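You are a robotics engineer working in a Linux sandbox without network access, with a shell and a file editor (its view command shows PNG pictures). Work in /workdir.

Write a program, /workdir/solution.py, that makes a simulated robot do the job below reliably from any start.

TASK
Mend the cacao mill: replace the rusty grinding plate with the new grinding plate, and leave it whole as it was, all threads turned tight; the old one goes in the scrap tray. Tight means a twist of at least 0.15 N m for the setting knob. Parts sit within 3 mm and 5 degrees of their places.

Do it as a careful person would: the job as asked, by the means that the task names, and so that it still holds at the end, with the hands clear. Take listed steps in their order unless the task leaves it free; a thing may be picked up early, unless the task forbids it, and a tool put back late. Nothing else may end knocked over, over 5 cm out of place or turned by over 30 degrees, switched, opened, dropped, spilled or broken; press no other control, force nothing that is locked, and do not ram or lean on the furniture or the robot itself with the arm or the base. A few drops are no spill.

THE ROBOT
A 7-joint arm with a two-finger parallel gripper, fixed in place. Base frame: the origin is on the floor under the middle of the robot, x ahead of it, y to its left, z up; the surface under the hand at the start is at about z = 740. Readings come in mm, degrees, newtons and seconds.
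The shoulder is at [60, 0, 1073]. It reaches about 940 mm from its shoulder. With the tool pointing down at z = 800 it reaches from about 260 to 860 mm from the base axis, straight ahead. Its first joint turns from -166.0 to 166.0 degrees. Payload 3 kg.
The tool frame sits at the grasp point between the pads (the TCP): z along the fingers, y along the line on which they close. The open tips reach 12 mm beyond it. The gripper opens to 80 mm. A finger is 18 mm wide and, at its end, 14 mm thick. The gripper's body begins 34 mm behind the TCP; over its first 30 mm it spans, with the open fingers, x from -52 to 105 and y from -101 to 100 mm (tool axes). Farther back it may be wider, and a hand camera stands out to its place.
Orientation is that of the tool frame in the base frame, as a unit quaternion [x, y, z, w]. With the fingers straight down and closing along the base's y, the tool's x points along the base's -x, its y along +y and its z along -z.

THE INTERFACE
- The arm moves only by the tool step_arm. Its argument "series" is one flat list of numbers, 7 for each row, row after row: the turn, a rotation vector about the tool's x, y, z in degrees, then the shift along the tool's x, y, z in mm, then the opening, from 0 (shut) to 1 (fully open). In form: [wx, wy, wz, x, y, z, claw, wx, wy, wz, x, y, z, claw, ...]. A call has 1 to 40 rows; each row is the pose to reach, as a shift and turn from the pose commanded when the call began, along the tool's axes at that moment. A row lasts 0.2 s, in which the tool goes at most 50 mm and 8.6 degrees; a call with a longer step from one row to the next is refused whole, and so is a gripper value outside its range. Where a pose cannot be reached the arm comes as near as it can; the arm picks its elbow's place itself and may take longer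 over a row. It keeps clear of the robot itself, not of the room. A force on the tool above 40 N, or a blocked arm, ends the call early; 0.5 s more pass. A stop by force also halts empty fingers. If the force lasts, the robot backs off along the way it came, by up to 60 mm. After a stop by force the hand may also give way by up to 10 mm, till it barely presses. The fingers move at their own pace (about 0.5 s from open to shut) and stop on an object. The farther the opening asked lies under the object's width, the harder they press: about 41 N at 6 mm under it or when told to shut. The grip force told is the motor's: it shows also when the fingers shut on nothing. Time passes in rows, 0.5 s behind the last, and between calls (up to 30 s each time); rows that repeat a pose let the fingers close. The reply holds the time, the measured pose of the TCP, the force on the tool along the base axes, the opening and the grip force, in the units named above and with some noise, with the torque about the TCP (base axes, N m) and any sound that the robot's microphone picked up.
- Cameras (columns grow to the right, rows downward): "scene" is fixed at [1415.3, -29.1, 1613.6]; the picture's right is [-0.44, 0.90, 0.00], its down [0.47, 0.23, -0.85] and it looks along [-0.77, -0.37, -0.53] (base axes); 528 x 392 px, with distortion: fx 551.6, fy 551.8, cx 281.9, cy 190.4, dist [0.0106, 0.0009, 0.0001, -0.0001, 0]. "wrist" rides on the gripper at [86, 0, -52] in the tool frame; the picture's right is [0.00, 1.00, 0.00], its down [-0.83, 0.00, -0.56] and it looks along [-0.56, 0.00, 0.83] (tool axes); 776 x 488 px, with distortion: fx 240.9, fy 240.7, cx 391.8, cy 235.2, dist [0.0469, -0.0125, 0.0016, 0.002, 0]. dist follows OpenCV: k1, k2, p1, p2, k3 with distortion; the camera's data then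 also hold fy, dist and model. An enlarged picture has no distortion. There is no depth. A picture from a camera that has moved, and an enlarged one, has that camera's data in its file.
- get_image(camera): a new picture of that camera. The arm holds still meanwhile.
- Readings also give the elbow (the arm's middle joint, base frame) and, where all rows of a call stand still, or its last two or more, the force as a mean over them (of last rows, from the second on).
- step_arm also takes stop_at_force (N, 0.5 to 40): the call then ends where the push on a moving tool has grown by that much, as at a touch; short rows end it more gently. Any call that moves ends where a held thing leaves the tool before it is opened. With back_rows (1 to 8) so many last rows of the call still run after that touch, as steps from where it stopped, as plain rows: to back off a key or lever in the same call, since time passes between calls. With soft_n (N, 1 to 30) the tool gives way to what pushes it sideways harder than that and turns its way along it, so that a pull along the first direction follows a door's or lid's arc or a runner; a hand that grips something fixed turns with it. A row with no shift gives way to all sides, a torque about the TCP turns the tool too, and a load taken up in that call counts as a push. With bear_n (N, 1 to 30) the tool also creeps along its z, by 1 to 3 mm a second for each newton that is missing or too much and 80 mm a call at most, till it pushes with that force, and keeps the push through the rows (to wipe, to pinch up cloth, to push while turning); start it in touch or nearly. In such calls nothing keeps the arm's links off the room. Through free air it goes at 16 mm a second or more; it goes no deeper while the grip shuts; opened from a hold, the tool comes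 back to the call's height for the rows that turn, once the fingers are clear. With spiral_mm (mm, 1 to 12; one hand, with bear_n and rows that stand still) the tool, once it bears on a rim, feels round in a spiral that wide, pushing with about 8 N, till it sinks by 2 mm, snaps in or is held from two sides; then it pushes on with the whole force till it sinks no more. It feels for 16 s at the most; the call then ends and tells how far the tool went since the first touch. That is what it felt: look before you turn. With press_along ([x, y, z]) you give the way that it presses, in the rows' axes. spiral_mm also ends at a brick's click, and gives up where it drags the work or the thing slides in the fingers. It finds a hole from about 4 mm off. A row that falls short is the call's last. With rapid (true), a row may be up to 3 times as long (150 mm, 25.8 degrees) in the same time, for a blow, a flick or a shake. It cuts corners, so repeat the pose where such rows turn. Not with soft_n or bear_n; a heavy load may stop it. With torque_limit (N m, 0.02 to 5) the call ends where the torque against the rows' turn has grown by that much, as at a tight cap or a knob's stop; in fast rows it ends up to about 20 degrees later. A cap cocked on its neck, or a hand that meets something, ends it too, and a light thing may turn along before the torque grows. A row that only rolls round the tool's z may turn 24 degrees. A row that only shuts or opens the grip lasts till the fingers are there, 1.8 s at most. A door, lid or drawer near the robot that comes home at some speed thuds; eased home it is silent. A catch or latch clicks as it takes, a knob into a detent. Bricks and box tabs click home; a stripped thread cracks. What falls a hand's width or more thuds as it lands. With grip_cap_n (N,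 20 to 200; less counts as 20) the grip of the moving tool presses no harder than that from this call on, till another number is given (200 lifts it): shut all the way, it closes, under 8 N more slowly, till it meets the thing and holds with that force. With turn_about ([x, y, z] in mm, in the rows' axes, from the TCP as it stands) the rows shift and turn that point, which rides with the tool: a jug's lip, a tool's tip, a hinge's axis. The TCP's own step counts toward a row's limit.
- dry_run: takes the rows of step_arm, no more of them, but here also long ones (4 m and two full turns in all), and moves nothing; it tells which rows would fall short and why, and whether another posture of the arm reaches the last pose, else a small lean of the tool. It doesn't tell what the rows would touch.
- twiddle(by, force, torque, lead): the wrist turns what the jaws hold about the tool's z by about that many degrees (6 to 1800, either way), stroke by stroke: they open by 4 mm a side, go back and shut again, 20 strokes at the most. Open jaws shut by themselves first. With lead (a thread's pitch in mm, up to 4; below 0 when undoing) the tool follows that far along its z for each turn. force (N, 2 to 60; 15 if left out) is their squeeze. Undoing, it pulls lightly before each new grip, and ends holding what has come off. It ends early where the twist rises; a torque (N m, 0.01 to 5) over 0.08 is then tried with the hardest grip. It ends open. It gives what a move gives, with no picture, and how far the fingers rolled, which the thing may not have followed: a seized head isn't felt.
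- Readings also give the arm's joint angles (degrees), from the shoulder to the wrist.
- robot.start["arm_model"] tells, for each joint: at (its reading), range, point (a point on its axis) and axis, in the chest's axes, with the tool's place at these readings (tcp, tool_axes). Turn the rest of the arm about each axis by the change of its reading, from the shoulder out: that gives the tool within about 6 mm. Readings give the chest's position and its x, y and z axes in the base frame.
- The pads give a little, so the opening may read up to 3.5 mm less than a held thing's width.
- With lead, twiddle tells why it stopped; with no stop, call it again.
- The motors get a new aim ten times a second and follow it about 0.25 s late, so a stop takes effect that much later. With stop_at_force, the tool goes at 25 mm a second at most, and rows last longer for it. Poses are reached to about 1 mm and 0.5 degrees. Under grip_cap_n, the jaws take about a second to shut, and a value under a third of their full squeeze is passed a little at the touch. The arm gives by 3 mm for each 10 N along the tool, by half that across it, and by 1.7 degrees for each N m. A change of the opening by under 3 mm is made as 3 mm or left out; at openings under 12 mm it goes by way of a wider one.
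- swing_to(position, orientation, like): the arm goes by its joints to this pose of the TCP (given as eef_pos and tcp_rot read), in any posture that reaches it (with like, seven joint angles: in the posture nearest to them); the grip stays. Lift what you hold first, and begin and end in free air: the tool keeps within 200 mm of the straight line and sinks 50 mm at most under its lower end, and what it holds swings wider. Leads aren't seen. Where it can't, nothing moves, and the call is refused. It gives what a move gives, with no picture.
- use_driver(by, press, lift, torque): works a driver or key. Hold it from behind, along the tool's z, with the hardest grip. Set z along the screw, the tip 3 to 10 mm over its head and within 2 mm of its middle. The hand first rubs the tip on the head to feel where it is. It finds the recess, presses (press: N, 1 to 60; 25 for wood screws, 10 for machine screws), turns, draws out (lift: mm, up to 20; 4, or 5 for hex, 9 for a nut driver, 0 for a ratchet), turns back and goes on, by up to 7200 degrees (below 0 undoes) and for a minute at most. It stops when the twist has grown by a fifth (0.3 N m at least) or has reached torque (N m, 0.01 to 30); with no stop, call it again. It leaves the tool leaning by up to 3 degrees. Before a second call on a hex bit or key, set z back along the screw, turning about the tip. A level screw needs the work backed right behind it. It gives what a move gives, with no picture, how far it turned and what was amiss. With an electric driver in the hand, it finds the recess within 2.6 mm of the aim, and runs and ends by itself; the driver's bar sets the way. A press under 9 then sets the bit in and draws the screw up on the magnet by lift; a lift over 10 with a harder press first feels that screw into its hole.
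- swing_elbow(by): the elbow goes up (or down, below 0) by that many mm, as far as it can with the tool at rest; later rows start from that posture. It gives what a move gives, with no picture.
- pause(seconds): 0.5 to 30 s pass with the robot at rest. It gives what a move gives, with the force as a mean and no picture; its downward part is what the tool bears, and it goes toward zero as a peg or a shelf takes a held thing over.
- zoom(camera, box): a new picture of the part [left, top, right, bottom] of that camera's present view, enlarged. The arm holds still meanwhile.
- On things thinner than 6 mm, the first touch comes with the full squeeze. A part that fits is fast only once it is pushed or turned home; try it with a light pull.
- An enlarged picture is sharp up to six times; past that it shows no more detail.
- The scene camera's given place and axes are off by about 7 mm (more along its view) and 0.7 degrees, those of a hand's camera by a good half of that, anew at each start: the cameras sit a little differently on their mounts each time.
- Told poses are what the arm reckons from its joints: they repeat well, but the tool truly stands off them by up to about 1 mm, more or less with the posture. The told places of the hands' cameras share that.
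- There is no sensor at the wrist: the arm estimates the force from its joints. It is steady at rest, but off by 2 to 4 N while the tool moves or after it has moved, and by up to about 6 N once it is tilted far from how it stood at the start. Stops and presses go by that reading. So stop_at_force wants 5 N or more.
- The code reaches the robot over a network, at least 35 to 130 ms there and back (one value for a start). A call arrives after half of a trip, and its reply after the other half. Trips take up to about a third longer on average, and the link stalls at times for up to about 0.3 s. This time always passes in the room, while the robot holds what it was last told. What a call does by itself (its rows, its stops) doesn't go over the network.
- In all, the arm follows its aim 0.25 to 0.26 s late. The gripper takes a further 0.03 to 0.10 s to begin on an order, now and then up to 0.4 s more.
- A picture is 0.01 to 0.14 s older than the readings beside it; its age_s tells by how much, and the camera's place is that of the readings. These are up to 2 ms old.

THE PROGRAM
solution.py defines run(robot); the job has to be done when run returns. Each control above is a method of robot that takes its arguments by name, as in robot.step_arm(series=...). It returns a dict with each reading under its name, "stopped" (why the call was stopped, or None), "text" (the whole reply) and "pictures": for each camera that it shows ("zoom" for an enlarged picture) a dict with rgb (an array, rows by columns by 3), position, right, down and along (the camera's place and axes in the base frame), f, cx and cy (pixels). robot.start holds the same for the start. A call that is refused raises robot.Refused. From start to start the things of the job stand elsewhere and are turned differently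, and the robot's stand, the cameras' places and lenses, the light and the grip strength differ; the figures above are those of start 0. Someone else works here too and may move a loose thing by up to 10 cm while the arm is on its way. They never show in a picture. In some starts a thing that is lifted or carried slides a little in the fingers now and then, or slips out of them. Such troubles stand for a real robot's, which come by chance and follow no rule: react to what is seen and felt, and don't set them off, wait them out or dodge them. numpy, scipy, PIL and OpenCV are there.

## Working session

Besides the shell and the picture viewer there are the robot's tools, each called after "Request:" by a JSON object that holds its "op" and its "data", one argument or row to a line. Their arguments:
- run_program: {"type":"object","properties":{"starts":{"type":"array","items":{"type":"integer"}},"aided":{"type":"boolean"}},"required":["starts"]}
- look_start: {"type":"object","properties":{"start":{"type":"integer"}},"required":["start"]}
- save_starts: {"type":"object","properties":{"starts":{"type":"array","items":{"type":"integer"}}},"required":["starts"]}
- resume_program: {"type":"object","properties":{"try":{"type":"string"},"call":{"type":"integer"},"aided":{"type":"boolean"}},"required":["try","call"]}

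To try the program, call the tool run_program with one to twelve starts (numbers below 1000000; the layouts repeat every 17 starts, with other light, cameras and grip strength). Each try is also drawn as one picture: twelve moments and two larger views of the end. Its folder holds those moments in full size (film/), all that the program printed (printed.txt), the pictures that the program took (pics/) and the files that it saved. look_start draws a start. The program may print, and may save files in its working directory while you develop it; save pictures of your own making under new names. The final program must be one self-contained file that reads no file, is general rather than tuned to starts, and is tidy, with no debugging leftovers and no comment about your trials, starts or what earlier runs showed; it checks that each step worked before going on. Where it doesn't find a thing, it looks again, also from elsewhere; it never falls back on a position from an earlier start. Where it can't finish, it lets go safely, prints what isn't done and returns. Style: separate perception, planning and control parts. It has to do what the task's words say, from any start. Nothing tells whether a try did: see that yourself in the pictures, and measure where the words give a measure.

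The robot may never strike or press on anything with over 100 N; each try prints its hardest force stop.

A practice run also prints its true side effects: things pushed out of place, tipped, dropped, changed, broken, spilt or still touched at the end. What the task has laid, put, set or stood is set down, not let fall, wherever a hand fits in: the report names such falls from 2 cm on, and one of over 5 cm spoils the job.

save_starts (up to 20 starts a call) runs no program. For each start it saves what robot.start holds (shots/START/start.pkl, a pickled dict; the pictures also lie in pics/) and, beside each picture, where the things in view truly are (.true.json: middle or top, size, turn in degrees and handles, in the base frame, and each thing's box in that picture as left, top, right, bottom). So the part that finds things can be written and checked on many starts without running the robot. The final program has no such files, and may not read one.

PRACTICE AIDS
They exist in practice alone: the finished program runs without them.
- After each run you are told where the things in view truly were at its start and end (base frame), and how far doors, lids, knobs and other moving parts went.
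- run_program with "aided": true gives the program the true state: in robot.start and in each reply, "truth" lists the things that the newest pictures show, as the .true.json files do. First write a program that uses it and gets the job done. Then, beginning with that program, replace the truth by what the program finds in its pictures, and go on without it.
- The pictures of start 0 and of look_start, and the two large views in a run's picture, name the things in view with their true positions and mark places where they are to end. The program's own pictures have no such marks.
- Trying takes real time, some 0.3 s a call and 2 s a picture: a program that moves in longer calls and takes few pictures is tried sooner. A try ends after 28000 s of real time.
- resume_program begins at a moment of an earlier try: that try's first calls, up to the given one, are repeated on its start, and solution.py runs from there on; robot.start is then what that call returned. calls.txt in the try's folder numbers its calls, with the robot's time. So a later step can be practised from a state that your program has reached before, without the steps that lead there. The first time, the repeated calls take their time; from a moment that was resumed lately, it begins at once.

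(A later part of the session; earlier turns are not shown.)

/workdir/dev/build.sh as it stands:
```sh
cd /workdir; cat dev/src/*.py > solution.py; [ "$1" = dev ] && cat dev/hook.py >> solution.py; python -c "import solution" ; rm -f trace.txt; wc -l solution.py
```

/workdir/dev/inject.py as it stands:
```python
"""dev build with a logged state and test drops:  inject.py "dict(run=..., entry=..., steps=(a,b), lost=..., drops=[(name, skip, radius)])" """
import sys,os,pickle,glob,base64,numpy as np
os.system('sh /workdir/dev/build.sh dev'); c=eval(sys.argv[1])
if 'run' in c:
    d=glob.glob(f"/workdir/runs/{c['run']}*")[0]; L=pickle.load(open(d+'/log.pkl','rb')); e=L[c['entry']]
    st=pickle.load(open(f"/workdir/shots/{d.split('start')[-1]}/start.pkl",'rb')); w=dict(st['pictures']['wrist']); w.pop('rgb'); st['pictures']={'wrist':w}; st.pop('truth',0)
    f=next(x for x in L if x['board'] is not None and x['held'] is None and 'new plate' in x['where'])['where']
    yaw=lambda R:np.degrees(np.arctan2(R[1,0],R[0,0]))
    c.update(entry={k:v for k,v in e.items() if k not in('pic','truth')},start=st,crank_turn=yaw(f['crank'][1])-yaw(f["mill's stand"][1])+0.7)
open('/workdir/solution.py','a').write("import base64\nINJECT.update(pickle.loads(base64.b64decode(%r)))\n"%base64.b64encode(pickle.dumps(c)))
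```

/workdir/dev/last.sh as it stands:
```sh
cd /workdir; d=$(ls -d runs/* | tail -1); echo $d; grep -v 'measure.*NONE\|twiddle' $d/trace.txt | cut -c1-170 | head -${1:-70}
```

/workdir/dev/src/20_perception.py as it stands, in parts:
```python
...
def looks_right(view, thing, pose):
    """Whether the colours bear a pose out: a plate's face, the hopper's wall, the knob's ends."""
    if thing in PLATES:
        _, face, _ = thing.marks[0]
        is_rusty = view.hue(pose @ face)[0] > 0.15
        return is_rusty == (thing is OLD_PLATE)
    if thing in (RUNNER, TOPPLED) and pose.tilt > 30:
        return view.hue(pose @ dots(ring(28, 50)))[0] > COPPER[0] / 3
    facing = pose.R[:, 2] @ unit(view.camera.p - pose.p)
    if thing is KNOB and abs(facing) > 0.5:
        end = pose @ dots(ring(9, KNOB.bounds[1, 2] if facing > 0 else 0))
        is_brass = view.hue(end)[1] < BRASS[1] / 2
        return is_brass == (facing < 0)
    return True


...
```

```bash
cd /workdir/dev; export OMP_NUM_THREADS=1; ls ../runs/0[23][0-9]_start115/log.pkl | tr '\n' ' '; R=$(for k in 027 028 029 030 031 032 033 034; do [ -f ../runs/${k}_start115/log.pkl ] && echo $k; done); python tfall.py $R > /tmp/after.txt 2>&1; cp src/20_perception.py /tmp/p.py; sed -i 's/pose.tilt > 30:/pose.tilt > 300:/' src/20_perception.py; python tfall.py $R > /tmp/before.txt 2>&1; cp /tmp/p.py src/20_perception.py;  paste -d'\n' /tmp/before.txt /tmp/after.txt | cut -c1-150 | tail -50
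```

```text
../runs/021_start115/log.pkl ../runs/032_start115/log.pkl ../runs/033_start115/log.pkl ../runs/034_start115/log.pkl ../runs/035_start115/log.pkl ../runs/036_start115/log.pkl ../runs/037_start115/log.pkl ../runs/038_start115/log.pkl ../runs/039_start115/log.pkl 032 #2 toppled up 0.25 spots [[7, 193, 203, 191]] err [-0. -0.  0.] tilt 100/100 sup 0.68 9s
032 #2 toppled up 0.25 spots [[7, 193, 203, 191]] err [-0. -0.  0.] tilt 100/100 sup 0.68 12s
032 #4 toppled up 0.3 spots [[18, 41, 14, 156]] err [-0. -1. -0.] tilt 100/100 sup 0.70 10s
032 #4 toppled up 0.3 spots [[18, 41, 14, 156]] err [-0. -1. -0.] tilt 100/100 sup 0.70 12s
032 #6 toppled up 0.24 spots [[27, 205, 20, 190]] err [-0. -1.  0.] tilt 101/100 sup 0.69 9s
032 #6 toppled up 0.22 spots [[27, 205, 20, 190]] err [-0. -1.  0.] tilt 101/100 sup 0.69 9s
033 #2 toppled up 0.33 spots [[17, 94, 38, 89]] err [-1. -0.  2.] tilt 91/90 sup 0.67 10s
033 #2 toppled up 0.29 spots [[17, 94, 38, 89]] err [-1. -0.  2.] tilt 91/90 sup 0.67 9s
033 #4 toppled up 0.25 spots [[6, 21, 100, 90]] err [1. 0. 0.] tilt 93/90 sup 0.60 10s
033 #4 toppled up 0.25 spots [[6, 21, 100, 90]] err [1. 0. 0.] tilt 93/90 sup 0.60 9s
033 #6 toppled up 0.34 spots [[11, 34, 21, 89]] err [0. 1. 1.] tilt 91/90 sup 0.59 9s
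033 #6 toppled up 0.28 spots [[11, 34, 21, 89]] err [0. 1. 1.] tilt 91/90 sup 0.59 9s
034 #2 toppled up 0.32 spots [[9, 22, 66, 73]] err [ 0. -0.  0.] tilt 96/95 sup 0.63 9s
034 #2 toppled up 0.26 spots [[9, 22, 66, 73]] err [ 0. -0.  0.] tilt 96/95 sup 0.63 9s
034 #4 toppled up 0.23 spots [[9, 68, 69, 22]] err [ 0. -0. -2.] tilt 96/95 sup 0.58 10s
034 #4 toppled up 0.24 spots [[9, 68, 69, 22]] err [ 0. -0. -2.] tilt 96/95 sup 0.58 11s
034 #6 toppled up 0.29 spots [[28, 69, 68, 79]] err [-1. -1. -1.] tilt 99/95 sup 0.47 9s
034 #6 toppled up 0.27 spots [[28, 69, 68, 79]] err [0. 0. 1.] tilt 103/95 sup 0.49 9s
```

```bash
cd /workdir; python dev/inject.py "dict(run='021_start115',entry=26,steps=[1,8],drops=[('setting knob',0,120)])"
```

```text
2262 solution.py
```

Request:
{"op": "resume_program", "data": {
  "try": "runs/021_start115",
  "call": 96,
  "aided": true
}}

```text
start 115: the program ran to its end; ended at 577 s after 127 calls; force stops 0; side effects: none; picture: runs/057_start115/film.png
truly, at the start (base frame, mm): grinding plate middle [438.0, -428.0, 760.0], turned -122.0 degrees; mill runner middle [605.0, -467.0, 851.0], turned -180.0 degrees; copper hopper middle [605.0, -467.0, 850.0], turned -180.0 degrees; mill crank middle [565.0, -467.0, 898.0], turned -180.0 degrees; setting knob middle [605.0, -467.0, 905.0], turned -180.0 degrees; rusty grinding plate middle [605.0, -467.0, 806.0], turned -180.0 degrees; scrap top [415.0, -580.0, 756.0], turned -151.0 degrees
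truly, at the end (base frame, mm): grinding plate middle [438.0, -428.0, 760.0], turned -122.0 degrees; mill runner middle [605.0, -467.0, 851.0], turned -180.0 degrees; copper hopper middle [605.0, -467.0, 850.0], turned -180.0 degrees; mill crank middle [565.0, -466.0, 898.0], turned 179.0 degrees; setting knob middle [605.0, -467.0, 905.0], turned 64.0 degrees; rusty grinding plate middle [605.0, -467.0, 806.0], turned -180.0 degrees; scrap top [415.0, -580.0, 756.0], turned -151.0 degrees; cacao mill stand middle [605.0, -467.0, 830.0], turned -180.0 degrees; cacao mill work board middle [605.0, -427.0, 746.0], turned -180.0 degrees; scrap tray middle [415.0, -580.0, 762.0], turned -151.0 degrees; leaflet middle [625.0, -791.0, 873.0], turned -177.0 degrees
Setback: the setting knob slipped out of the fingers
Done: unscrew the setting knob
Done: screw the setting knob tight
```

```bash
cd /workdir; sh dev/last.sh 45; python dev/inject.py "dict(run='021_start115',entry=32,steps=[2,7],drops=[('crank',0,110)])"
```

```text
runs/057_start115
 298.1 FETCH setting knob
 298.1 PARK 
 302.6    !! None ['heard: thud'] [683.6, -376.2, 872.0] [-0.3, 0.3, -0.2] [-47.2, 47.0, 21.2, 81.1, -18.7, 55.2, -181.2]
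 302.6 DROPPED setting knob [78.7 90.8 99.1]
 304.0 TROUBLE ('the setting knob slipped out of the fingers',)
 304.0 BACK_OFF 
 306.7 FIND setting knob
 306.7   measure setting knob err [ 0.  -0.4  0.6] yaw 0.0 tilt 0/0 sup 0.61 #1
 306.7 FETCH setting knob
 318.4   at [ 683.1 -376.3  818.5] [-110.    0.   -0.] q [-14.  53. -23.  80.  23.  52.  67.] gap 66
 318.4   fallen {} setting knob err [-0.6 -0.3  0.1] yaw 0.0 tilt 1/0 sup 0.66 #2
 322.4   feel True [-0.3 -0.2 -0.1] [0.7 0.9 1.8]
 328.8   shut 26.2 [-0.1 -0.   0.7]
 330.9   held setting knob err [1.  1.6 0.9] yaw 0.0 tilt 1/0 ('slid', array([ 1.6,  0. , -0.6]), 0.0) sup 0.75 #3
 330.9 PARK 
 333.2   at [ 724.3 -328.   817.6] [-111.   -0.    1.] q [-10.  55. -22.  76.  23.  53.  73.] gap 121
 333.2   held setting knob err [0.8 1.2 1.1] yaw 0.0 tilt 0/1 ('slid', array([-0.2,  0. ,  0.1]), 0.0) sup 0.74 #5
 338.3   feel False [-0.2 -0.2 17.1] [-0.2  1.2  0.3]
 341.4   measure setting knob err [0.4 0.2 0.7] yaw -0.0 tilt 0/0 sup 0.65 #6
 341.4 FETCH setting knob
 343.1   at [ 724.8 -327.4  818.8] [-111.   -0.   -0.] q [-10.  55. -22.  75.  23.  54.  73.] gap 123
 343.1   measure setting knob err [0.6 0.3 1.1] yaw 0.0 tilt 0/0 sup 0.65 #7
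 347.1   feel True [ 0.3 -0.1 -0.8] [-0.9 -0.1  0.1]
 350.0   measure setting knob err [0.6 0.5 0.9] yaw -0.0 tilt 0/0 sup 0.70 #8
 356.6   shut 26.2 [ 0.8  1.3 -0.6]
 358.8   held setting knob err [0.7 1.7 0.9] yaw 0.0 tilt 0/0 ('slid', array([ 0.7,  0. , -0.1]), 0.0) sup 0.75 #9
 358.8 INSERT setting knob
 362.8   at [ 604.5 -468.   958.7] [-90.  -0.   0.] q [-22.  39. -24.  82.  17.  62.  41.] gap 144
 362.8   measure mill's stand err [-0.3  0.7 -0.1] yaw -0.4 tilt 0/0 sup 0.69 #10
 362.8   held setting knob err [0.5 1.8 0.9] yaw -0.0 tilt 0/0 ('slid', array([ 0.1,  0. , -0.1]), 0.0) sup 0.74 #11
 371.2   feel False [-0.1 -0.3 13.4] [-0.7  0.6  1.1]
 376.1   spiral [ 605.4 -465.9  921.7] stopped in row 10: it sank and bears again, or is held from two sides; the commanded pose is now the measured one
 383.4   measure setting knob err [ 0.4 -1.   1. ] yaw -0.0 tilt 0/0 sup 0.70 #12
 414.4   measure setting knob err [ 0.3 -0.8  1. ] yaw -0.0 tilt 0/0 sup 0.70 #13
 441.5   measure setting knob err [ 0.4 -0.8  0.6] yaw -0.0 tilt 0/0 sup 0.70 #14
 471.9   measure setting knob err [ 0.4 -1.1  1.3] yaw -0.0 tilt 0/0 sup 0.70 #15
 503.0   measure setting knob err [ 0.4 -0.7  1.1] yaw -0.0 tilt 0/0 sup 0.68 #16
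 533.4   measure setting knob err [ 0.5 -0.9  0.7] yaw -0.0 tilt 0/0 sup 0.67 #17
 560.6   measure setting knob err [ 0.3 -0.8  0.5] yaw 0.0 tilt 0/0 sup 0.67 #18
 576.5   measure setting knob err [ 0.3 -0.9  0.7] yaw 0.0 tilt 0/0 sup 0.69 #19
 576.5 END 5.906225292
2262 solution.py
```

Request:
{"op": "resume_program", "data": {
  "try": "runs/021_start115",
  "call": 120,
  "aided": true
}}

```text
start 115: the program ran to its end; ended at 586 s after 112 calls; force stops 0; side effects: none; picture: runs/058_start115/film.png
truly, at the start (base frame, mm): grinding plate middle [438.0, -428.0, 760.0], turned -122.0 degrees; mill runner middle [605.0, -467.0, 851.0], turned -180.0 degrees; copper hopper middle [605.0, -467.0, 850.0], turned -180.0 degrees; mill crank middle [565.0, -467.0, 898.0], turned -180.0 degrees; setting knob middle [605.0, -467.0, 905.0], turned -180.0 degrees; rusty grinding plate middle [605.0, -467.0, 806.0], turned -180.0 degrees; scrap top [415.0, -580.0, 756.0], turned -151.0 degrees
truly, at the end (base frame, mm): grinding plate middle [438.0, -428.0, 760.0], turned -122.0 degrees; mill runner middle [606.0, -466.0, 851.0], turned -179.0 degrees; copper hopper middle [606.0, -465.0, 850.0], turned -179.0 degrees; mill crank middle [565.0, -468.0, 897.0], turned -179.0 degrees; setting knob middle [724.0, -327.0, 764.0], turned 47.0 degrees; rusty grinding plate middle [605.0, -467.0, 806.0], turned -180.0 degrees; cacao mill stand middle [605.0, -467.0, 830.0], turned -180.0 degrees; cacao mill work board middle [605.0, -427.0, 746.0], turned -180.0 degrees; scrap tray middle [415.0, -580.0, 762.0], turned -151.0 degrees; leaflet middle [625.0, -791.0, 873.0], turned -177.0 degrees
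Setback: the crank slipped out of the fingers
Done: take off the crank
Done: fit the crank
```

```bash
cd /workdir; sh dev/last.sh 60
```

```text
runs/058_start115
 332.9 FETCH crank
 332.9 PARK 
 338.2 DROPPED crank [-63.8  88.5 104.4]
 339.8 TROUBLE ('the crank slipped out of the fingers',)
 339.8 BACK_OFF 
 342.5 FIND crank
 342.5   fallen {'any_way': True} crank err [-0.3  0.1 -0. ] yaw -0.1 tilt 89/90 sup 0.59 #5
 342.5 FETCH crank
 388.1   at [ 467.4 -317.9  822. ] [81.  1. -0.] q [ -47.   21.    8.  133.   -4.   26. -116.] gap 140
 388.1   fallen {} crank err [-0.1 -0.2  0.2] yaw -0.4 tilt 91/90 sup 0.74 #6
 392.3   feel True [ 0.4  0.1 -0. ] [-0.7  0.1  0.5]
 394.8   shut 21.8 [-0.9  0.2  0.6]
 397.2   held crank err [-0.2 -0.4  1.4] yaw -0.6 tilt 91/90 ('slid', array([ 0.4,  0. , -0.2]), 0.0) sup 0.69 #7
 397.2 PARK 
 400.9   at [ 299.9 -384.4  832.4] [35. 30.  0.] q [ -78.   16.   12.  139.   43.   40. -138.] gap 154
 400.9   held crank err [-1.4 -0.2 -0.4] yaw 0.8 tilt 62/61 ('slid', array([ 0.3,  0. , -0.2]), 0.0) sup 0.73 #9
 408.1   feel False [ 0.1 -0.  15.2] [ 1.3  1.7 -2.4]
 411.4 FIND crank
 411.4   measure crank err [ 108.8 -110.9   16.5] yaw 80.1 tilt 14/90 sup 0.58 #14
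 411.4 FETCH crank
 424.9   at [ 402.  -546.3  852.9] [-20. -14.   0.] q [-42.  40. -17.  94.   3.  59. -38.] gap 132
 424.9   fallen {} crank NONE true [329.0, -417.0, 766.0] yaw 126.0 tilt 90 sup 0.15 #15
 426.0 FIND crank
 426.0   fallen {'any_way': True} crank err [-3.6  1.7 23. ] yaw 5.4 tilt 70/90 sup 0.61 #21
 471.4   at [ 303.8 -380.   856.7] [ 33. -60.   0.] q [-13.  24. -26. 133. -53.  64. -31.] gap 110
 471.4   fallen {} crank err [1.7 0.3 0.9] yaw -0.4 tilt 85/90 sup 0.74 #22
 474.3   at [ 311.4 -378.1  822.9] [ 36. -50.   0.] q [-16.  24. -25. 135. -53.  51. -32.] gap 110
 474.3   fallen {} crank err [ 0.7  0.1 -0.3] yaw -0.5 tilt 90/90 sup 0.67 #23
 479.5   feel False [0.4 0.1 2.7] [-3.8  0.3 -0.2]
 485.9   shut 22.4 [-2.   0.8 10.7]
 488.2   held crank err [-0.3 -0.2  1.4] yaw 0.2 tilt 90/90 ('slid', array([-0.4,  0. ,  1.2]), 0.0) sup 0.68 #24
 488.2 PARK 
 492.2   at [ 264.6 -395.3  840.1] [35. 30.  0.] q [ -72.   14.    2.  140.   43.   44. -141.] gap 162
 492.2   held crank err [-1.2 -0.  -0. ] yaw 0.5 tilt 10/9 ('slid', array([-0.6,  0. ,  0.2]), 0.0) sup 0.63 #26
 501.6   feel False [ 0.3 -0.8 16.6] [1.6 1.7 0.3]
 505.0 FIND crank
 505.0   measure crank err [ 0.2 -0.4  0.1] yaw -1.9 tilt 0/0 sup 0.66 #29
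 516.0   at [ 304.7 -467.6  821.8] [-60.  -5.  -0.] q [-34.  26. -27. 127.  20.  36. -16.] gap 137
 516.0   fallen {} crank err [ 0.1 -1.5 -0.5] yaw -0.6 tilt 1/0 sup 0.73 #30
 520.1   feel True [ 0.  -0.3 -0. ] [-0.5  0.6  0.5]
 522.7   shut 29.4 [-0.5  0.8  0.5]
 525.0   held crank err [0.3 0.2 0.9] yaw 0.4 tilt 1/0 ('slid', array([ 1.7,  0. , -1.3]), 0.0) sup 0.78 #31
 525.0 PARK 
 526.9   at [ 305.7 -467.6  821. ] [-59.  -4.  -0.] q [-34.  26. -27. 128.  20.  35. -17.] gap 157
 526.9   held crank err [0.4 0.6 1.2] yaw 0.3 tilt 0/1 ('slid', array([ 0.,  0., -0.]), 0.0) sup 0.78 #33
 531.9   feel False [ 0.3  0.2 16.6] [-1.1  0.4  1.4]
 535.2   measure crank err [-0.4  0.  -1. ] yaw 0.2 tilt 1/0 sup 0.71 #34
 539.3   at [ 304.7 -467.3  821.3] [-59.   0.   0.] q [-35.  24. -25. 131.  22.  28. -19.] gap 133
 539.3   measure crank err [-0.2 -0.2 -1.1] yaw 0.1 tilt 1/0 sup 0.73 #35
 545.8   feel True [0.1 0.  0.1] [ 0.1  0.  -0.8]
 546.8   measure crank err [ 0.3 -0.1 -0.2] yaw -0.5 tilt 0/0 sup 0.77 #36
 553.4   shut 29.4 [-0.8  1.3 -0.4]
 555.7   held crank err [0.  1.3 0.6] yaw -0.5 tilt 0/0 ('slid', array([ 1.1,  0. , -0.9]), 0.0) sup 0.82 #37
 555.7 INSERT crank
 560.3   at [ 606.  -467.8  934.7] [ 0. -0.  0.] q [-31.  39. -12.  82.   8.  60. -45.] gap 122
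 560.3   measure mill's stand err [ 0.2 -0.3 -0.1] yaw -0.3 tilt 0/0 sup 0.81 #38
 560.3   held crank err [-1.8  0.1  0.2] yaw -0.8 tilt 0/1 ('slid', array([ 0.5,  0. , -0.3]), 0.0) sup 0.79 #39
 565.7   feel False [ 0.5 -0.6 18. ] [-0.2  0.1 -1.3]
 583.0   spiral [ 606.8 -465.8  889.4] stopped in row 10: it sank and bears again, or is held from two sides; the commanded pose is now the measured one
 586.1   measure crank err [-0.8  0.5  2.4] yaw -0.6 tilt 3/5 sup 0.82 #40
```

```bash
cd /workdir; python dev/inject.py "dict(run='021_start115',entry=44,steps=[4],drops=[('rusty plate',0,100)])"
```

```text
2262 solution.py
```

Request:
{"op": "resume_program", "data": {
  "try": "runs/021_start115",
  "call": 170,
  "aided": true
}}

```text
start 115: the program ran to its end; ended at 453 s after 36 calls; force stops 0; side effects: none; picture: runs/059_start115/film.png
truly, at the start (base frame, mm): grinding plate middle [438.0, -428.0, 760.0], turned -122.0 degrees; mill runner middle [605.0, -467.0, 851.0], turned -180.0 degrees; copper hopper middle [605.0, -467.0, 850.0], turned -180.0 degrees; mill crank middle [565.0, -467.0, 898.0], turned -180.0 degrees; setting knob middle [605.0, -467.0, 905.0], turned -180.0 degrees; rusty grinding plate middle [605.0, -467.0, 806.0], turned -180.0 degrees; scrap top [415.0, -580.0, 756.0], turned -151.0 degrees
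truly, at the end (base frame, mm): grinding plate middle [438.0, -428.0, 760.0], turned -122.0 degrees; mill runner middle [286.0, -446.0, 789.0], turned 179.0 degrees; copper hopper middle [285.0, -447.0, 788.0], turned 180.0 degrees; mill crank middle [467.0, -328.0, 775.0], turned -180.0 degrees; setting knob middle [724.0, -327.0, 764.0], turned 47.0 degrees; rusty grinding plate middle [372.0, -615.0, 761.0], turned -39.0 degrees; scrap top [373.0, -615.0, 753.0], turned -129.0 degrees; scrap tray middle [373.0, -616.0, 759.0], turned -129.0 degrees; cacao mill stand middle [605.0, -467.0, 830.0], turned -180.0 degrees; leaflet middle [625.0, -791.0, 873.0], turned -177.0 degrees; cacao mill work board middle [605.0, -427.0, 746.0], turned -180.0 degrees; yellow t-shirt middle [49.0, -660.0, 768.0], its own corners (two of the hem, then the upper outer ends) [[67.0, -597.0, 742.0], [-20.0, -626.0, 742.0], [-47.0, -656.0, 741.0], [132.0, -616.0, 741.0]], the middle of its top edge [28.0, -760.0, 742.0], 20% lying open; folded teal t-shirt middle [32.0, -413.0, 771.0], turned -179.0 degrees; folded white t-shirt middle [35.0, -411.0, 750.0], turned 179.0 degrees
Setback: the rusty plate slipped out of the fingers
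Done: put the rusty plate in the scrap tray
```

```bash
cd /workdir; sh dev/last.sh 45; python dev/inject.py "dict(run='021_start115',entry=50,steps=[5],drops=[('new plate',0,70)])"
```

```text
runs/059_start115
 407.4 FETCH rusty plate
 412.3    !! None ['heard: thud'] [519.3, -517.2, 929.0] [-1.3, -0.5, 1.1] [-24.9, 37.2, -18.0, 92.7, -37.6, 58.2, -67.0]
 412.3 DROPPED rusty plate [-85.8 -50.3 160.2]
 413.9 TROUBLE ('the rusty plate slipped out of the fingers',)
 413.9 BACK_OFF 
 416.6 FIND rusty plate
 416.6   measure rusty plate err [0.2 0.6 0.4] yaw -0.6 tilt 0/180 sup 0.80 #1
 416.6 FETCH rusty plate
 422.8   at [ 439.1 -515.6  812.2] [-40.  -0.   0.] q [-40.  38. -14. 106.  14.  38. -22.] gap 121
 422.8   fallen {} rusty plate err [-0.6 -0.1  0.7] yaw -0.7 tilt 1/180 sup 0.80 #2
 426.7   feel True [ 0.4 -0.3 -0.4] [-1.1  0.3 -0.6]
 433.1   shut 55.7 [-1.3  0.4 -0.1]
 435.3   held rusty plate err [-0.2  1.1  0.5] yaw -0.4 tilt 1/180 ('slid', array([ 0.3,  0. , -0.7]), 0.4) sup 0.78 #3
 437.8   at [ 414.3 -579.1  815.7] [-16.   1.  -0.] q [-50.  42.  -9.  97.  10.  41. -49.] gap 145
 437.8 FIND scrap tray
 437.8   measure scrap tray err [-1.   0.1  0.6] yaw -0.4 tilt 7/6 sup 0.51 #7
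 442.4   at [ 372.4 -615.   813.2] [-85.   1.  -0.] q [-43.  46. -23.  93.  23.  44.   9.] gap 132
 442.4   measure scrap tray err [-1.1  1.4  0.7] yaw 0.1 tilt 7/6 sup 0.49 #8
 442.4   held rusty plate err [0.3 1.2 0.9] yaw 0.5 tilt 0/179 ('slid', array([ 0.1,  0. , -0. ]), 0.1) sup 0.73 #9
 449.9   feel False [-0.3 -0.1 17. ] [-1.3  1.5 -2.9]
 453.0   measure rusty plate err [-0.2 -0.4  1.3] yaw -1.4 tilt 0/174 sup 0.51 #10
 453.0 END 5.238151896
2262 solution.py
```

Request:
{"op": "resume_program", "data": {
  "try": "runs/021_start115",
  "call": 193,
  "aided": true
}}

```text
start 115: the program ran to its end; ended at 524 s after 55 calls; force stops 0; side effects: none; picture: runs/060_start115/film.png
truly, at the start (base frame, mm): grinding plate middle [438.0, -428.0, 760.0], turned -122.0 degrees; mill runner middle [605.0, -467.0, 851.0], turned -180.0 degrees; copper hopper middle [605.0, -467.0, 850.0], turned -180.0 degrees; mill crank middle [565.0, -467.0, 898.0], turned -180.0 degrees; setting knob middle [605.0, -467.0, 905.0], turned -180.0 degrees; rusty grinding plate middle [605.0, -467.0, 806.0], turned -180.0 degrees; scrap top [415.0, -580.0, 756.0], turned -151.0 degrees
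truly, at the end (base frame, mm): grinding plate middle [606.0, -467.0, 806.0], turned 90.0 degrees; mill runner middle [286.0, -446.0, 789.0], turned 179.0 degrees; copper hopper middle [285.0, -447.0, 788.0], turned 180.0 degrees; mill crank middle [467.0, -328.0, 775.0], turned -180.0 degrees; setting knob middle [724.0, -327.0, 764.0], turned 47.0 degrees; rusty grinding plate middle [430.0, -572.0, 764.0], turned -170.0 degrees; scrap top [415.0, -580.0, 756.0], turned -151.0 degrees; cacao mill stand middle [605.0, -467.0, 830.0], turned -180.0 degrees; cacao mill work board middle [605.0, -427.0, 746.0], turned -180.0 degrees; scrap tray middle [415.0, -580.0, 762.0], turned -151.0 degrees; leaflet middle [625.0, -791.0, 873.0], turned -177.0 degrees
Setback: the new plate slipped out of the fingers
Done: fit the new plate
```

```bash
cd /workdir; sh dev/last.sh 60
```

```text
runs/060_start115
 441.2 FETCH new plate
 441.2 INSERT new plate
 447.8    !! None ['heard: thud'] [537.4, -451.2, 932.0] [-1.8, 0.5, 0.8] [-23.4, 42.1, -13.8, 80.5, -26.6, 82.1, -51.1]
 447.8 DROPPED new plate [-67.7  15.7 163. ]
 449.4 TROUBLE ('the new plate slipped out of the fingers',)
 449.4 BACK_OFF 
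 452.3 FIND new plate
 452.3   measure new plate err [0.1 0.1 0.7] yaw -0.7 tilt 0/0 sup 0.79 #1
 452.3 FETCH new plate
 457.8   at [ 436.1 -425.4  812.6] [-51.  -5.  -0.] q [-33.  30. -16. 119.  13.  38.  -7.] gap 112
 457.8   fallen {} new plate err [-0.8  0.5  0.3] yaw -0.6 tilt 0/0 sup 0.77 #2
 461.7   feel True [ 0.3 -0.3  0. ] [-0.8  2.   1.3]
 464.3   shut 55.7 [-0.9  2.3  1.6]
 466.4   held new plate err [-0.3  0.8  0.4] yaw -0.6 tilt 1/0 ('slid', array([ 0.8,  0. , -0.3]), 0.1) sup 0.74 #3
 466.4 PARK 
 468.3   at [ 425.  -427.4  811.8] [-51.  -5.  -0.] q [-33.  30. -16. 120.  13.  38.  -8.] gap 121
 468.3   held new plate err [-0.6  1.3  1.1] yaw -0.6 tilt 0/0 ('slid', array([ 0.,  0., -0.]), 0.1) sup 0.72 #5
 473.1   feel False [-0.3 -0.2 16.9] [ 0.5  0.5 -2.8]
 476.3   measure new plate err [-0.3  0.1  0.9] yaw -0.6 tilt 0/0 sup 0.75 #6
 479.3   at [ 424.7 -427.2  814.7] [-51. -42.  -0.] q [-38.  50. -15.  83.  10.  91.  -6.] gap 64
 479.3   measure new plate err [ 0.1 -0.7  1.2] yaw -0.5 tilt 0/0 sup 0.85 #7
 483.6   feel True [ 0.2 -0.1 -0.5] [0.9 1.6 0.4]
 488.4   measure new plate err [ 0.2 -0.3  1.1] yaw -0.5 tilt 0/0 sup 0.89 #8
 495.0   shut 55.4 [0.5 2.4 1.6]
 497.2   held new plate err [0.4 0.5 1.5] yaw -0.3 tilt 0/1 ('slid', array([ 0.3, -0. , -0. ]), 0.0) sup 0.81 #9
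 497.2 INSERT new plate
 504.7   at [ 606.  -466.8  936.4] [ 90. -42.  -0.] q [-29.  31.  -9. 102. -57.  34. -80.] gap 114
 504.7   measure mill's stand err [ 0.9  0.7 -0.1] yaw -0.0 tilt 0/0 sup 0.75 #10
 504.7   held new plate err [-0.   0.   1.5] yaw -0.4 tilt 0/0 ('slid', array([-0.,  0.,  0.]), 0.0) sup 0.90 #11
 519.1   feel False [ 0.  -0.2  6.5] [-1.9  0.3  1.8]
 523.6   measure new plate err [0.2 0.4 1.7] yaw -0.1 tilt 0/0 sup 0.91 #12
 523.6 END 5.404823793
```

```bash
cd /workdir; sh dev/build.sh dev
```

```text
2262 solution.py
```

Request:
{"op": "run_program", "data": {
  "starts": [422,423,424,425,426,427,428,429,430,431,432,433],
  "aided": true
}}

```text
start 422: the program ran to its end; ended at 818 s after 392 calls; force stops 0; side effects: none; picture: runs/061_start422/film.png
truly, at the start (base frame, mm): grinding plate middle [766.0, -83.0, 757.0], turned 50.0 degrees; mill runner middle [758.0, 98.0, 851.0], turned -135.0 degrees; copper hopper middle [758.0, 98.0, 850.0], turned -135.0 degrees; mill crank middle [730.0, 69.0, 898.0], turned -135.0 degrees; setting knob middle [758.0, 98.0, 905.0], turned -135.0 degrees; rusty grinding plate middle [758.0, 98.0, 806.0], turned -135.0 degrees; scrap top [532.0, -72.0, 756.0], turned -135.0 degrees
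truly, at the end (base frame, mm): grinding plate middle [758.0, 98.0, 806.0], turned 45.0 degrees; mill runner middle [758.0, 97.0, 851.0], turned -133.0 degrees; copper hopper middle [757.0, 98.0, 850.0], turned -133.0 degrees; mill crank middle [730.0, 69.0, 899.0], turned -135.0 degrees; setting knob middle [758.0, 98.0, 904.0], turned -103.0 degrees; rusty grinding plate middle [542.0, -60.0, 764.0], turned 180.0 degrees; scrap top [532.0, -72.0, 756.0], turned -135.0 degrees; cacao mill stand middle [758.0, 98.0, 830.0], turned -135.0 degrees; cacao mill work board middle [730.0, 126.0, 746.0], turned -135.0 degrees; leaflet middle [884.0, -184.0, 873.0], turned -131.0 degrees; scrap tray middle [532.0, -72.0, 762.0], turned -135.0 degrees
Done: find the mill, the tray and the new plate
Done: unscrew the setting knob
Done: take off the crank
Done: take off the runner and hopper
Done: put the rusty plate in the scrap tray
Done: fit the new plate
Done: fit the runner and hopper
Done: fit the crank
Done: screw the setting knob tight
Done: see that the rusty plate is still in the tray

start 423: the program ran to its end; ended at 828 s after 395 calls; force stops 0; side effects: none; picture: runs/061_start423/film.png
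truly, at the start (base frame, mm): grinding plate middle [570.0, -486.0, 760.0], turned 84.0 degrees; mill runner middle [705.0, -467.0, 851.0], turned 180.0 degrees; copper hopper middle [705.0, -467.0, 850.0], turned -180.0 degrees; mill crank middle [665.0, -467.0, 898.0], turned 180.0 degrees; setting knob middle [705.0, -467.0, 905.0], turned -180.0 degrees; rusty grinding plate middle [705.0, -467.0, 806.0], turned 180.0 degrees; scrap top [425.0, -427.0, 756.0], turned -180.0 degrees
truly, at the end (base frame, mm): grinding plate middle [704.0, -466.0, 806.0], turned 89.0 degrees; mill runner middle [705.0, -467.0, 851.0], turned -179.0 degrees; copper hopper middle [705.0, -467.0, 850.0], turned -179.0 degrees; mill crank middle [666.0, -466.0, 899.0], turned 179.0 degrees; setting knob middle [705.0, -467.0, 904.0], turned 150.0 degrees; rusty grinding plate middle [441.0, -427.0, 764.0], turned 100.0 degrees; scrap top [425.0, -427.0, 756.0], turned 180.0 degrees; cacao mill stand middle [705.0, -467.0, 830.0], turned -180.0 degrees; cacao mill work board middle [705.0, -427.0, 746.0], turned 180.0 degrees; leaflet middle [651.0, -744.0, 873.0], turned 175.0 degrees; scrap tray middle [425.0, -427.0, 762.0], turned 180.0 degrees
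Done: find the mill, the tray and the new plate
Done: unscrew the setting knob
Done: take off the crank
Done: take off the runner and hopper
Done: put the rusty plate in the scrap tray
Done: fit the new plate
Done: fit the runner and hopper
Done: fit the crank
Done: screw the setting knob tight
Done: see that the rusty plate is still in the tray

start 424: the program ran to its end; ended at 795 s after 384 calls; force stops 0; side effects: none; picture: runs/061_start424/film.png
truly, at the start (base frame, mm): grinding plate middle [783.0, -74.0, 760.0], turned -179.0 degrees; mill runner middle [829.0, 98.0, 851.0], turned -135.0 degrees; copper hopper middle [829.0, 98.0, 850.0], turned -135.0 degrees; mill crank middle [800.0, 69.0, 898.0], turned -135.0 degrees; setting knob middle [829.0, 98.0, 905.0], turned -135.0 degrees; rusty grinding plate middle [829.0, 98.0, 806.0], turned -135.0 degrees; scrap top [602.0, -72.0, 756.0], turned -135.0 degrees; folded teal t-shirt middle [385.0, -269.0, 771.0], turned -134.0 degrees; folded white t-shirt middle [386.0, -266.0, 750.0], turned -136.0 degrees
truly, at the end (base frame, mm): grinding plate middle [829.0, 98.0, 806.0], turned -135.0 degrees; mill runner middle [829.0, 98.0, 851.0], turned -134.0 degrees; copper hopper middle [830.0, 99.0, 850.0], turned -134.0 degrees; mill crank middle [801.0, 71.0, 899.0], turned -136.0 degrees; setting knob middle [829.0, 98.0, 904.0], turned -88.0 degrees; rusty grinding plate middle [614.0, -60.0, 764.0], turned 160.0 degrees; scrap top [603.0, -72.0, 756.0], turned -135.0 degrees; cacao mill stand middle [829.0, 98.0, 830.0], turned -135.0 degrees; cacao mill work board middle [801.0, 126.0, 746.0], turned -135.0 degrees; leaflet middle [977.0, -164.0, 873.0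], turned -123.0 degrees; scrap tray middle [603.0, -72.0, 762.0], turned -135.0 degrees
Done: find the mill, the tray and the new plate
Done: unscrew the setting knob
Done: take off the crank
Done: take off the runner and hopper
Done: put the rusty plate in the scrap tray
Done: fit the new plate
Done: fit the runner and hopper
Done: fit the crank
Done: screw the setting knob tight
Done: see that the rusty plate is still in the tray

start 425: the program ran to its end; ended at 826 s after 389 calls; force stops 0; side effects: none; picture: runs/061_start425/film.png
truly, at the start (base frame, mm): grinding plate middle [469.0, -557.0, 760.0], turned -30.0 degrees; mill runner middle [605.0, -467.0, 851.0], turned -180.0 degrees; copper hopper middle [605.0, -467.0, 850.0], turned -180.0 degrees; mill crank middle [565.0, -467.0, 898.0], turned -180.0 degrees; setting knob middle [605.0, -467.0, 905.0], turned -180.0 degrees; rusty grinding plate middle [605.0, -467.0, 806.0], turned -180.0 degrees; scrap top [325.0, -427.0, 756.0], turned -180.0 degrees; scrap tray middle [325.0, -427.0, 762.0], turned -180.0 degrees
truly, at the end (base frame, mm): grinding plate middle [605.0, -467.0, 806.0], turned 0.0 degrees; mill runner middle [606.0, -467.0, 851.0], turned -179.0 degrees; copper hopper middle [606.0, -467.0, 850.0], turned -179.0 degrees; mill crank middle [567.0, -467.0, 899.0], turned 180.0 degrees; setting knob middle [605.0, -467.0, 904.0], turned -177.0 degrees; rusty grinding plate middle [341.0, -428.0, 764.0], turned 111.0 degrees; scrap top [325.0, -427.0, 756.0], turned -180.0 degrees; cacao mill stand middle [605.0, -467.0, 830.0], turned -180.0 degrees; cacao mill work board middle [605.0, -427.0, 746.0], turned -180.0 degrees
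Done: find the mill, the tray and the new plate
Done: unscrew the setting knob
Done: take off the crank
Done: take off the runner and hopper
Done: put the rusty plate in the scrap tray
Done: fit the new plate
Done: fit the runner and hopper
Done: fit the crank
Done: screw the setting knob tight
Done: see that the rusty plate is still in the tray

start 426: the program ran to its end; ended at 859 s after 398 calls; force stops 0; side effects: none; picture: runs/061_start426/film.png
truly, at the start (base frame, mm): grinding plate middle [638.0, 185.0, 755.0], turned -44.0 degrees; mill runner middle [783.0, 95.0, 851.0], turned 90.0 degrees; copper hopper middle [783.0, 95.0, 850.0], turned 90.0 degrees; mill crank middle [783.0, 135.0, 898.0], turned 90.0 degrees; setting knob middle [783.0, 95.0, 905.0], turned 90.0 degrees; rusty grinding plate middle [783.0, 95.0, 806.0], turned 90.0 degrees; scrap top [823.0, 375.0, 756.0], turned 90.0 degrees; leaflet middle [469.0, 210.0, 873.0], turned 91.0 degrees
truly, at the end (base frame, mm): grinding plate middle [783.0, 94.0, 806.0], turned -90.0 degrees; mill runner middle [783.0, 96.0, 851.0], turned 92.0 degrees; copper hopper middle [783.0, 96.0, 850.0], turned 92.0 degrees; mill crank middle [783.0, 135.0, 899.0], turned 90.0 degrees; setting knob middle [783.0, 95.0, 904.0], turned 78.0 degrees; rusty grinding plate middle [809.0, 374.0, 764.0], turned -151.0 degrees; scrap top [823.0, 375.0, 756.0], turned 90.0 degrees; cacao mill stand middle [783.0, 95.0, 830.0], turned 90.0 degrees; cacao mill work board middle [823.0, 95.0, 746.0], turned 90.0 degrees; leaflet middle [469.0, 210.0, 873.0], turned 91.0 degrees
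Done: find the mill, the tray and the new plate
Done: unscrew the setting knob
Done: take off the crank
Done: take off the runner and hopper
Done: put the rusty plate in the scrap tray
Done: fit the new plate
Done: fit the runner and hopper
Done: fit the crank
Done: screw the setting knob tight
Done: see that the rusty plate is still in the tray

start 427: the program ran to its end; ended at 823 s after 379 calls; force stops 0; side effects: none; picture: runs/061_start427/film.png
truly, at the start (base frame, mm): grinding plate middle [706.0, 236.0, 760.0], turned -25.0 degrees; mill runner middle [645.0, 369.0, 851.0], turned -45.0 degrees; copper hopper middle [645.0, 369.0, 850.0], turned -45.0 degrees; mill crank middle [673.0, 341.0, 898.0], turned -45.0 degrees; setting knob middle [645.0, 369.0, 905.0], turned -45.0 degrees; rusty grinding plate middle [645.0, 369.0, 806.0], turned -45.0 degrees; scrap top [815.0, 143.0, 756.0], turned -45.0 degrees
truly, at the end (base frame, mm): grinding plate middle [645.0, 369.0, 806.0], turned 45.0 degrees; mill runner middle [645.0, 370.0, 851.0], turned -43.0 degrees; copper hopper middle [644.0, 370.0, 850.0], turned -43.0 degrees; mill crank middle [672.0, 342.0, 899.0], turned -45.0 degrees; setting knob middle [645.0, 369.0, 904.0], turned 93.0 degrees; rusty grinding plate middle [804.0, 133.0, 764.0], turned -110.0 degrees; scrap top [815.0, 143.0, 756.0], turned -45.0 degrees; cacao mill stand middle [645.0, 369.0, 830.0], turned -45.0 degrees; cacao mill work board middle [617.0, 341.0, 746.0], turned -45.0 degrees; leaflet middle [861.0, 552.0, 873.0], turned -38.0 degrees; scrap tray middle [815.0, 143.0, 762.0], turned -45.0 degrees
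Done: find the mill, the tray and the new plate
Done: unscrew the setting knob
Done: take off the crank
Done: take off the runner and hopper
Done: put the rusty plate in the scrap tray
Done: fit the new plate
Done: fit the runner and hopper
Done: fit the crank
Done: screw the setting knob tight
Done: see that the rusty plate is still in the tray

start 428: the program ran to its end; ended at 819 s after 379 calls; force stops 0; side effects: none; picture: runs/061_start428/film.png
truly, at the start (base frame, mm): grinding plate middle [693.0, 25.0, 760.0], turned 136.0 degrees; mill runner middle [793.0, 133.0, 851.0], turned -135.0 degrees; copper hopper middle [793.0, 133.0, 850.0], turned -135.0 degrees; mill crank middle [765.0, 105.0, 898.0], turned -135.0 degrees; setting knob middle [793.0, 133.0, 905.0], turned -135.0 degrees; rusty grinding plate middle [793.0, 133.0, 806.0], turned -135.0 degrees; scrap top [567.0, -37.0, 756.0], turned -135.0 degrees
truly, at the end (base frame, mm): grinding plate middle [793.0, 132.0, 806.0], turned 135.0 degrees; mill runner middle [793.0, 132.0, 851.0], turned -133.0 degrees; copper hopper middle [794.0, 132.0, 850.0], turned -133.0 degrees; mill crank middle [766.0, 105.0, 899.0], turned -136.0 degrees; setting knob middle [793.0, 133.0, 904.0], turned -104.0 degrees; rusty grinding plate middle [579.0, -27.0, 764.0], turned 160.0 degrees; scrap top [567.0, -37.0, 756.0], turned -135.0 degrees; cacao mill stand middle [793.0, 133.0, 830.0], turned -135.0 degrees; cacao mill work board middle [765.0, 161.0, 746.0], turned -135.0 degrees; leaflet middle [899.0, -109.0, 873.0], turned -136.0 degrees; scrap tray middle [567.0, -37.0, 762.0], turned -135.0 degrees
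Done: find the mill, the tray and the new plate
Done: unscrew the setting knob
Done: take off the crank
Done: take off the runner and hopper
Done: put the rusty plate in the scrap tray
Done: fit the new plate
Done: fit the runner and hopper
Done: fit the crank
Done: screw the setting knob tight
Done: see that the rusty plate is still in the tray

start 429: the program ran to its end; ended at 823 s after 394 calls; force stops 0; side effects: none; picture: runs/061_start429/film.png
truly, at the start (base frame, mm): grinding plate middle [668.0, 47.0, 760.0], turned 168.0 degrees; mill runner middle [793.0, 133.0, 851.0], turned -135.0 degrees; copper hopper middle [793.0, 133.0, 850.0], turned -135.0 degrees; mill crank middle [765.0, 105.0, 898.0], turned -135.0 degrees; setting knob middle [793.0, 133.0, 905.0], turned -135.0 degrees; rusty grinding plate middle [793.0, 133.0, 806.0], turned -135.0 degrees; scrap top [726.0, -101.0, 756.0], turned 172.0 degrees
truly, at the end (base frame, mm): grinding plate middle [794.0, 134.0, 806.0], turned 136.0 degrees; mill runner middle [794.0, 133.0, 851.0], turned -132.0 degrees; copper hopper middle [794.0, 133.0, 850.0], turned -133.0 degrees; mill crank middle [767.0, 105.0, 899.0], turned -134.0 degrees; setting knob middle [794.0, 133.0, 904.0], turned -113.0 degrees; rusty grinding plate middle [729.0, -85.0, 764.0], turned -140.0 degrees; scrap top [726.0, -101.0, 756.0], turned 172.0 degrees; cacao mill stand middle [794.0, 133.0, 830.0], turned -135.0 degrees; cacao mill work board middle [765.0, 161.0, 746.0], turned -135.0 degrees; scrap tray middle [726.0, -101.0, 762.0], turned 172.0 degrees
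Done: find the mill, the tray and the new plate
Done: unscrew the setting knob
Done: take off the crank
Done: take off the runner and hopper
Done: put the rusty plate in the scrap tray
Done: fit the new plate
Done: fit the runner and hopper
Done: fit the crank
Done: screw the setting knob tight
Done: see that the rusty plate is still in the tray

start 430: the program ran to its end; ended at 1263 s after 634 calls; force stops 0; side effects: none; picture: runs/061_start430/film.png
truly, at the start (base frame, mm): grinding plate middle [650.0, 492.0, 758.0], turned 13.0 degrees; mill runner middle [517.0, 655.0, 851.0], turned -90.0 degrees; copper hopper middle [517.0, 655.0, 850.0], turned -90.0 degrees; mill crank middle [517.0, 615.0, 898.0], turned -90.0 degrees; setting knob middle [517.0, 655.0, 905.0], turned -90.0 degrees; rusty grinding plate middle [517.0, 655.0, 806.0], turned -90.0 degrees; scrap top [477.0, 375.0, 756.0], turned -90.0 degrees; scrap tray middle [477.0, 375.0, 762.0], turned -90.0 degrees
truly, at the end (base frame, mm): grinding plate middle [517.0, 655.0, 806.0], turned 90.0 degrees; mill runner middle [516.0, 654.0, 851.0], turned -88.0 degrees; copper hopper middle [517.0, 654.0, 850.0], turned -88.0 degrees; mill crank middle [516.0, 615.0, 899.0], turned -90.0 degrees; setting knob middle [516.0, 655.0, 904.0], turned -115.0 degrees; rusty grinding plate middle [478.0, 391.0, 764.0], turned -171.0 degrees; scrap top [477.0, 375.0, 756.0], turned -90.0 degrees; cacao mill stand middle [516.0, 655.0, 830.0], turned -90.0 degrees; cacao mill work board middle [477.0, 655.0, 746.0], turned -90.0 degrees; scrap tray middle [477.0, 375.0, 762.0], turned -90.0 degrees
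Setback: the new plate is not to be found
Done: find the mill, the tray and the new plate
Done: unscrew the setting knob
Done: take off the crank
Done: take off the runner and hopper
Done: put the rusty plate in the scrap tray
Setback: the new plate slipped out of the fingers
Done: fit the new plate
Done: fit the runner and hopper
Setback: the crank slipped out of the fingers
Setback: the crank needs a new grip
Setback: the crank slipped out of the fingers
Done: fit the crank
Done: screw the setting knob tight
Done: see that the rusty plate is still in the tray

start 431: the program ran to its end; ended at 838 s after 374 calls; force stops 0; side effects: none; picture: runs/061_start431/film.png
truly, at the start (base frame, mm): grinding plate middle [462.0, 527.0, 760.0], turned -168.0 degrees; mill runner middle [699.0, 409.0, 851.0], turned 135.0 degrees; copper hopper middle [699.0, 409.0, 850.0], turned 135.0 degrees; mill crank middle [670.0, 437.0, 898.0], turned 135.0 degrees; setting knob middle [699.0, 409.0, 905.0], turned 135.0 degrees; rusty grinding plate middle [699.0, 409.0, 806.0], turned 135.0 degrees; scrap top [529.0, 635.0, 756.0], turned 135.0 degrees; yellow t-shirt middle [169.0, 665.0, 768.0], its own corners (two of the hem, then the upper outer ends) [[226.0, 697.0, 742.0], [144.0, 739.0, 742.0], [104.0, 736.0, 741.0], [258.0, 638.0, 741.0]], the middle of its top edge [84.0, 610.0, 742.0], 20% lying open
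truly, at the end (base frame, mm): grinding plate middle [698.0, 409.0, 806.0], turned 134.0 degrees; mill runner middle [698.0, 409.0, 851.0], turned 136.0 degrees; copper hopper middle [698.0, 409.0, 850.0], turned 136.0 degrees; mill crank middle [671.0, 437.0, 899.0], turned 134.0 degrees; setting knob middle [698.0, 409.0, 904.0], turned -51.0 degrees; rusty grinding plate middle [516.0, 647.0, 764.0], turned 160.0 degrees; scrap top [529.0, 635.0, 756.0], turned 135.0 degrees; cacao mill stand middle [698.0, 409.0, 830.0], turned 135.0 degrees; cacao mill work board middle [727.0, 437.0, 746.0], turned 135.0 degrees; leaflet middle [479.0, 147.0, 873.0], turned 143.0 degrees; scrap tray middle [529.0, 635.0, 762.0], turned 135.0 degrees
Done: find the mill, the tray and the new plate
Done: unscrew the setting knob
Done: take off the crank
Done: take off the runner and hopper
Done: put the rusty plate in the scrap tray
Setback: the new plate slipped out of the fingers
Done: fit the new plate
Done: fit the runner and hopper
Done: fit the crank
Done: screw the setting knob tight
Done: see that the rusty plate is still in the tray

start 432: the program ran to its end; ended at 863 s after 408 calls; force stops 0; side effects: none; picture: runs/061_start432/film.png
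truly, at the start (base frame, mm): grinding plate middle [737.0, 449.0, 760.0], turned -161.0 degrees; mill runner middle [503.0, 581.0, 851.0], turned -45.0 degrees; copper hopper middle [503.0, 581.0, 850.0], turned -45.0 degrees; mill crank middle [532.0, 553.0, 898.0], turned -45.0 degrees; setting knob middle [503.0, 581.0, 905.0], turned -45.0 degrees; rusty grinding plate middle [503.0, 581.0, 806.0], turned -45.0 degrees; scrap top [673.0, 355.0, 756.0], turned -45.0 degrees
truly, at the end (base frame, mm): grinding plate middle [504.0, 581.0, 806.0], turned 135.0 degrees; mill runner middle [503.0, 581.0, 851.0], turned -45.0 degrees; copper hopper middle [503.0, 582.0, 850.0], turned -45.0 degrees; mill crank middle [530.0, 553.0, 899.0], turned -47.0 degrees; setting knob middle [503.0, 581.0, 904.0], turned -67.0 degrees; rusty grinding plate middle [662.0, 367.0, 764.0], turned -70.0 degrees; scrap top [673.0, 355.0, 756.0], turned -45.0 degrees; cacao mill stand middle [503.0, 581.0, 830.0], turned -45.0 degrees; cacao mill work board middle [475.0, 553.0, 746.0], turned -45.0 degrees; scrap tray middle [673.0, 355.0, 762.0], turned -45.0 degrees
Done: find the mill, the tray and the new plate
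Done: unscrew the setting knob
Done: take off the crank
Done: take off the runner and hopper
Done: put the rusty plate in the scrap tray
Done: fit the new plate
Done: fit the runner and hopper
Done: fit the crank
Done: screw the setting knob tight
Done: see that the rusty plate is still in the tray

start 433: the program ran to its end; ended at 884 s after 459 calls; force stops 0; side effects: none; picture: runs/061_start433/film.png
truly, at the start (base frame, mm): grinding plate middle [370.0, 575.0, 760.0], turned 169.0 degrees; mill runner middle [150.0, 652.0, 851.0], turned -45.0 degrees; copper hopper middle [150.0, 652.0, 850.0], turned -45.0 degrees; mill crank middle [178.0, 624.0, 898.0], turned -45.0 degrees; setting knob middle [150.0, 652.0, 905.0], turned -45.0 degrees; rusty grinding plate middle [150.0, 652.0, 806.0], turned -45.0 degrees; scrap top [320.0, 426.0, 756.0], turned -45.0 degrees; scrap tray middle [320.0, 426.0, 762.0], turned -45.0 degrees; cacao mill stand middle [150.0, 652.0, 830.0], turned -45.0 degrees; cacao mill work board middle [122.0, 624.0, 746.0], turned -45.0 degrees
truly, at the end (base frame, mm): grinding plate middle [150.0, 652.0, 806.0], turned -135.0 degrees; mill runner middle [150.0, 653.0, 851.0], turned -44.0 degrees; copper hopper middle [148.0, 654.0, 850.0], turned -36.0 degrees; mill crank middle [177.0, 625.0, 899.0], turned -46.0 degrees; setting knob middle [150.0, 652.0, 904.0], turned 106.0 degrees; rusty grinding plate middle [311.0, 437.0, 764.0], turned -50.0 degrees; scrap top [320.0, 426.0, 756.0], turned -45.0 degrees; cacao mill stand middle [150.0, 652.0, 830.0], turned -45.0 degrees; cacao mill work board middle [122.0, 624.0, 746.0], turned -45.0 degrees; scrap tray middle [320.0, 426.0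, 762.0], turned -45.0 degrees
Done: find the mill, the tray and the new plate
Done: unscrew the setting knob
Done: take off the crank
Done: take off the runner and hopper
Done: put the rusty plate in the scrap tray
Done: fit the new plate
Setback: the runner slipped out of the fingers
Done: fit the runner and hopper
Done: fit the crank
Done: screw the setting knob tight
Done: see that the rusty plate is still in the tray
```

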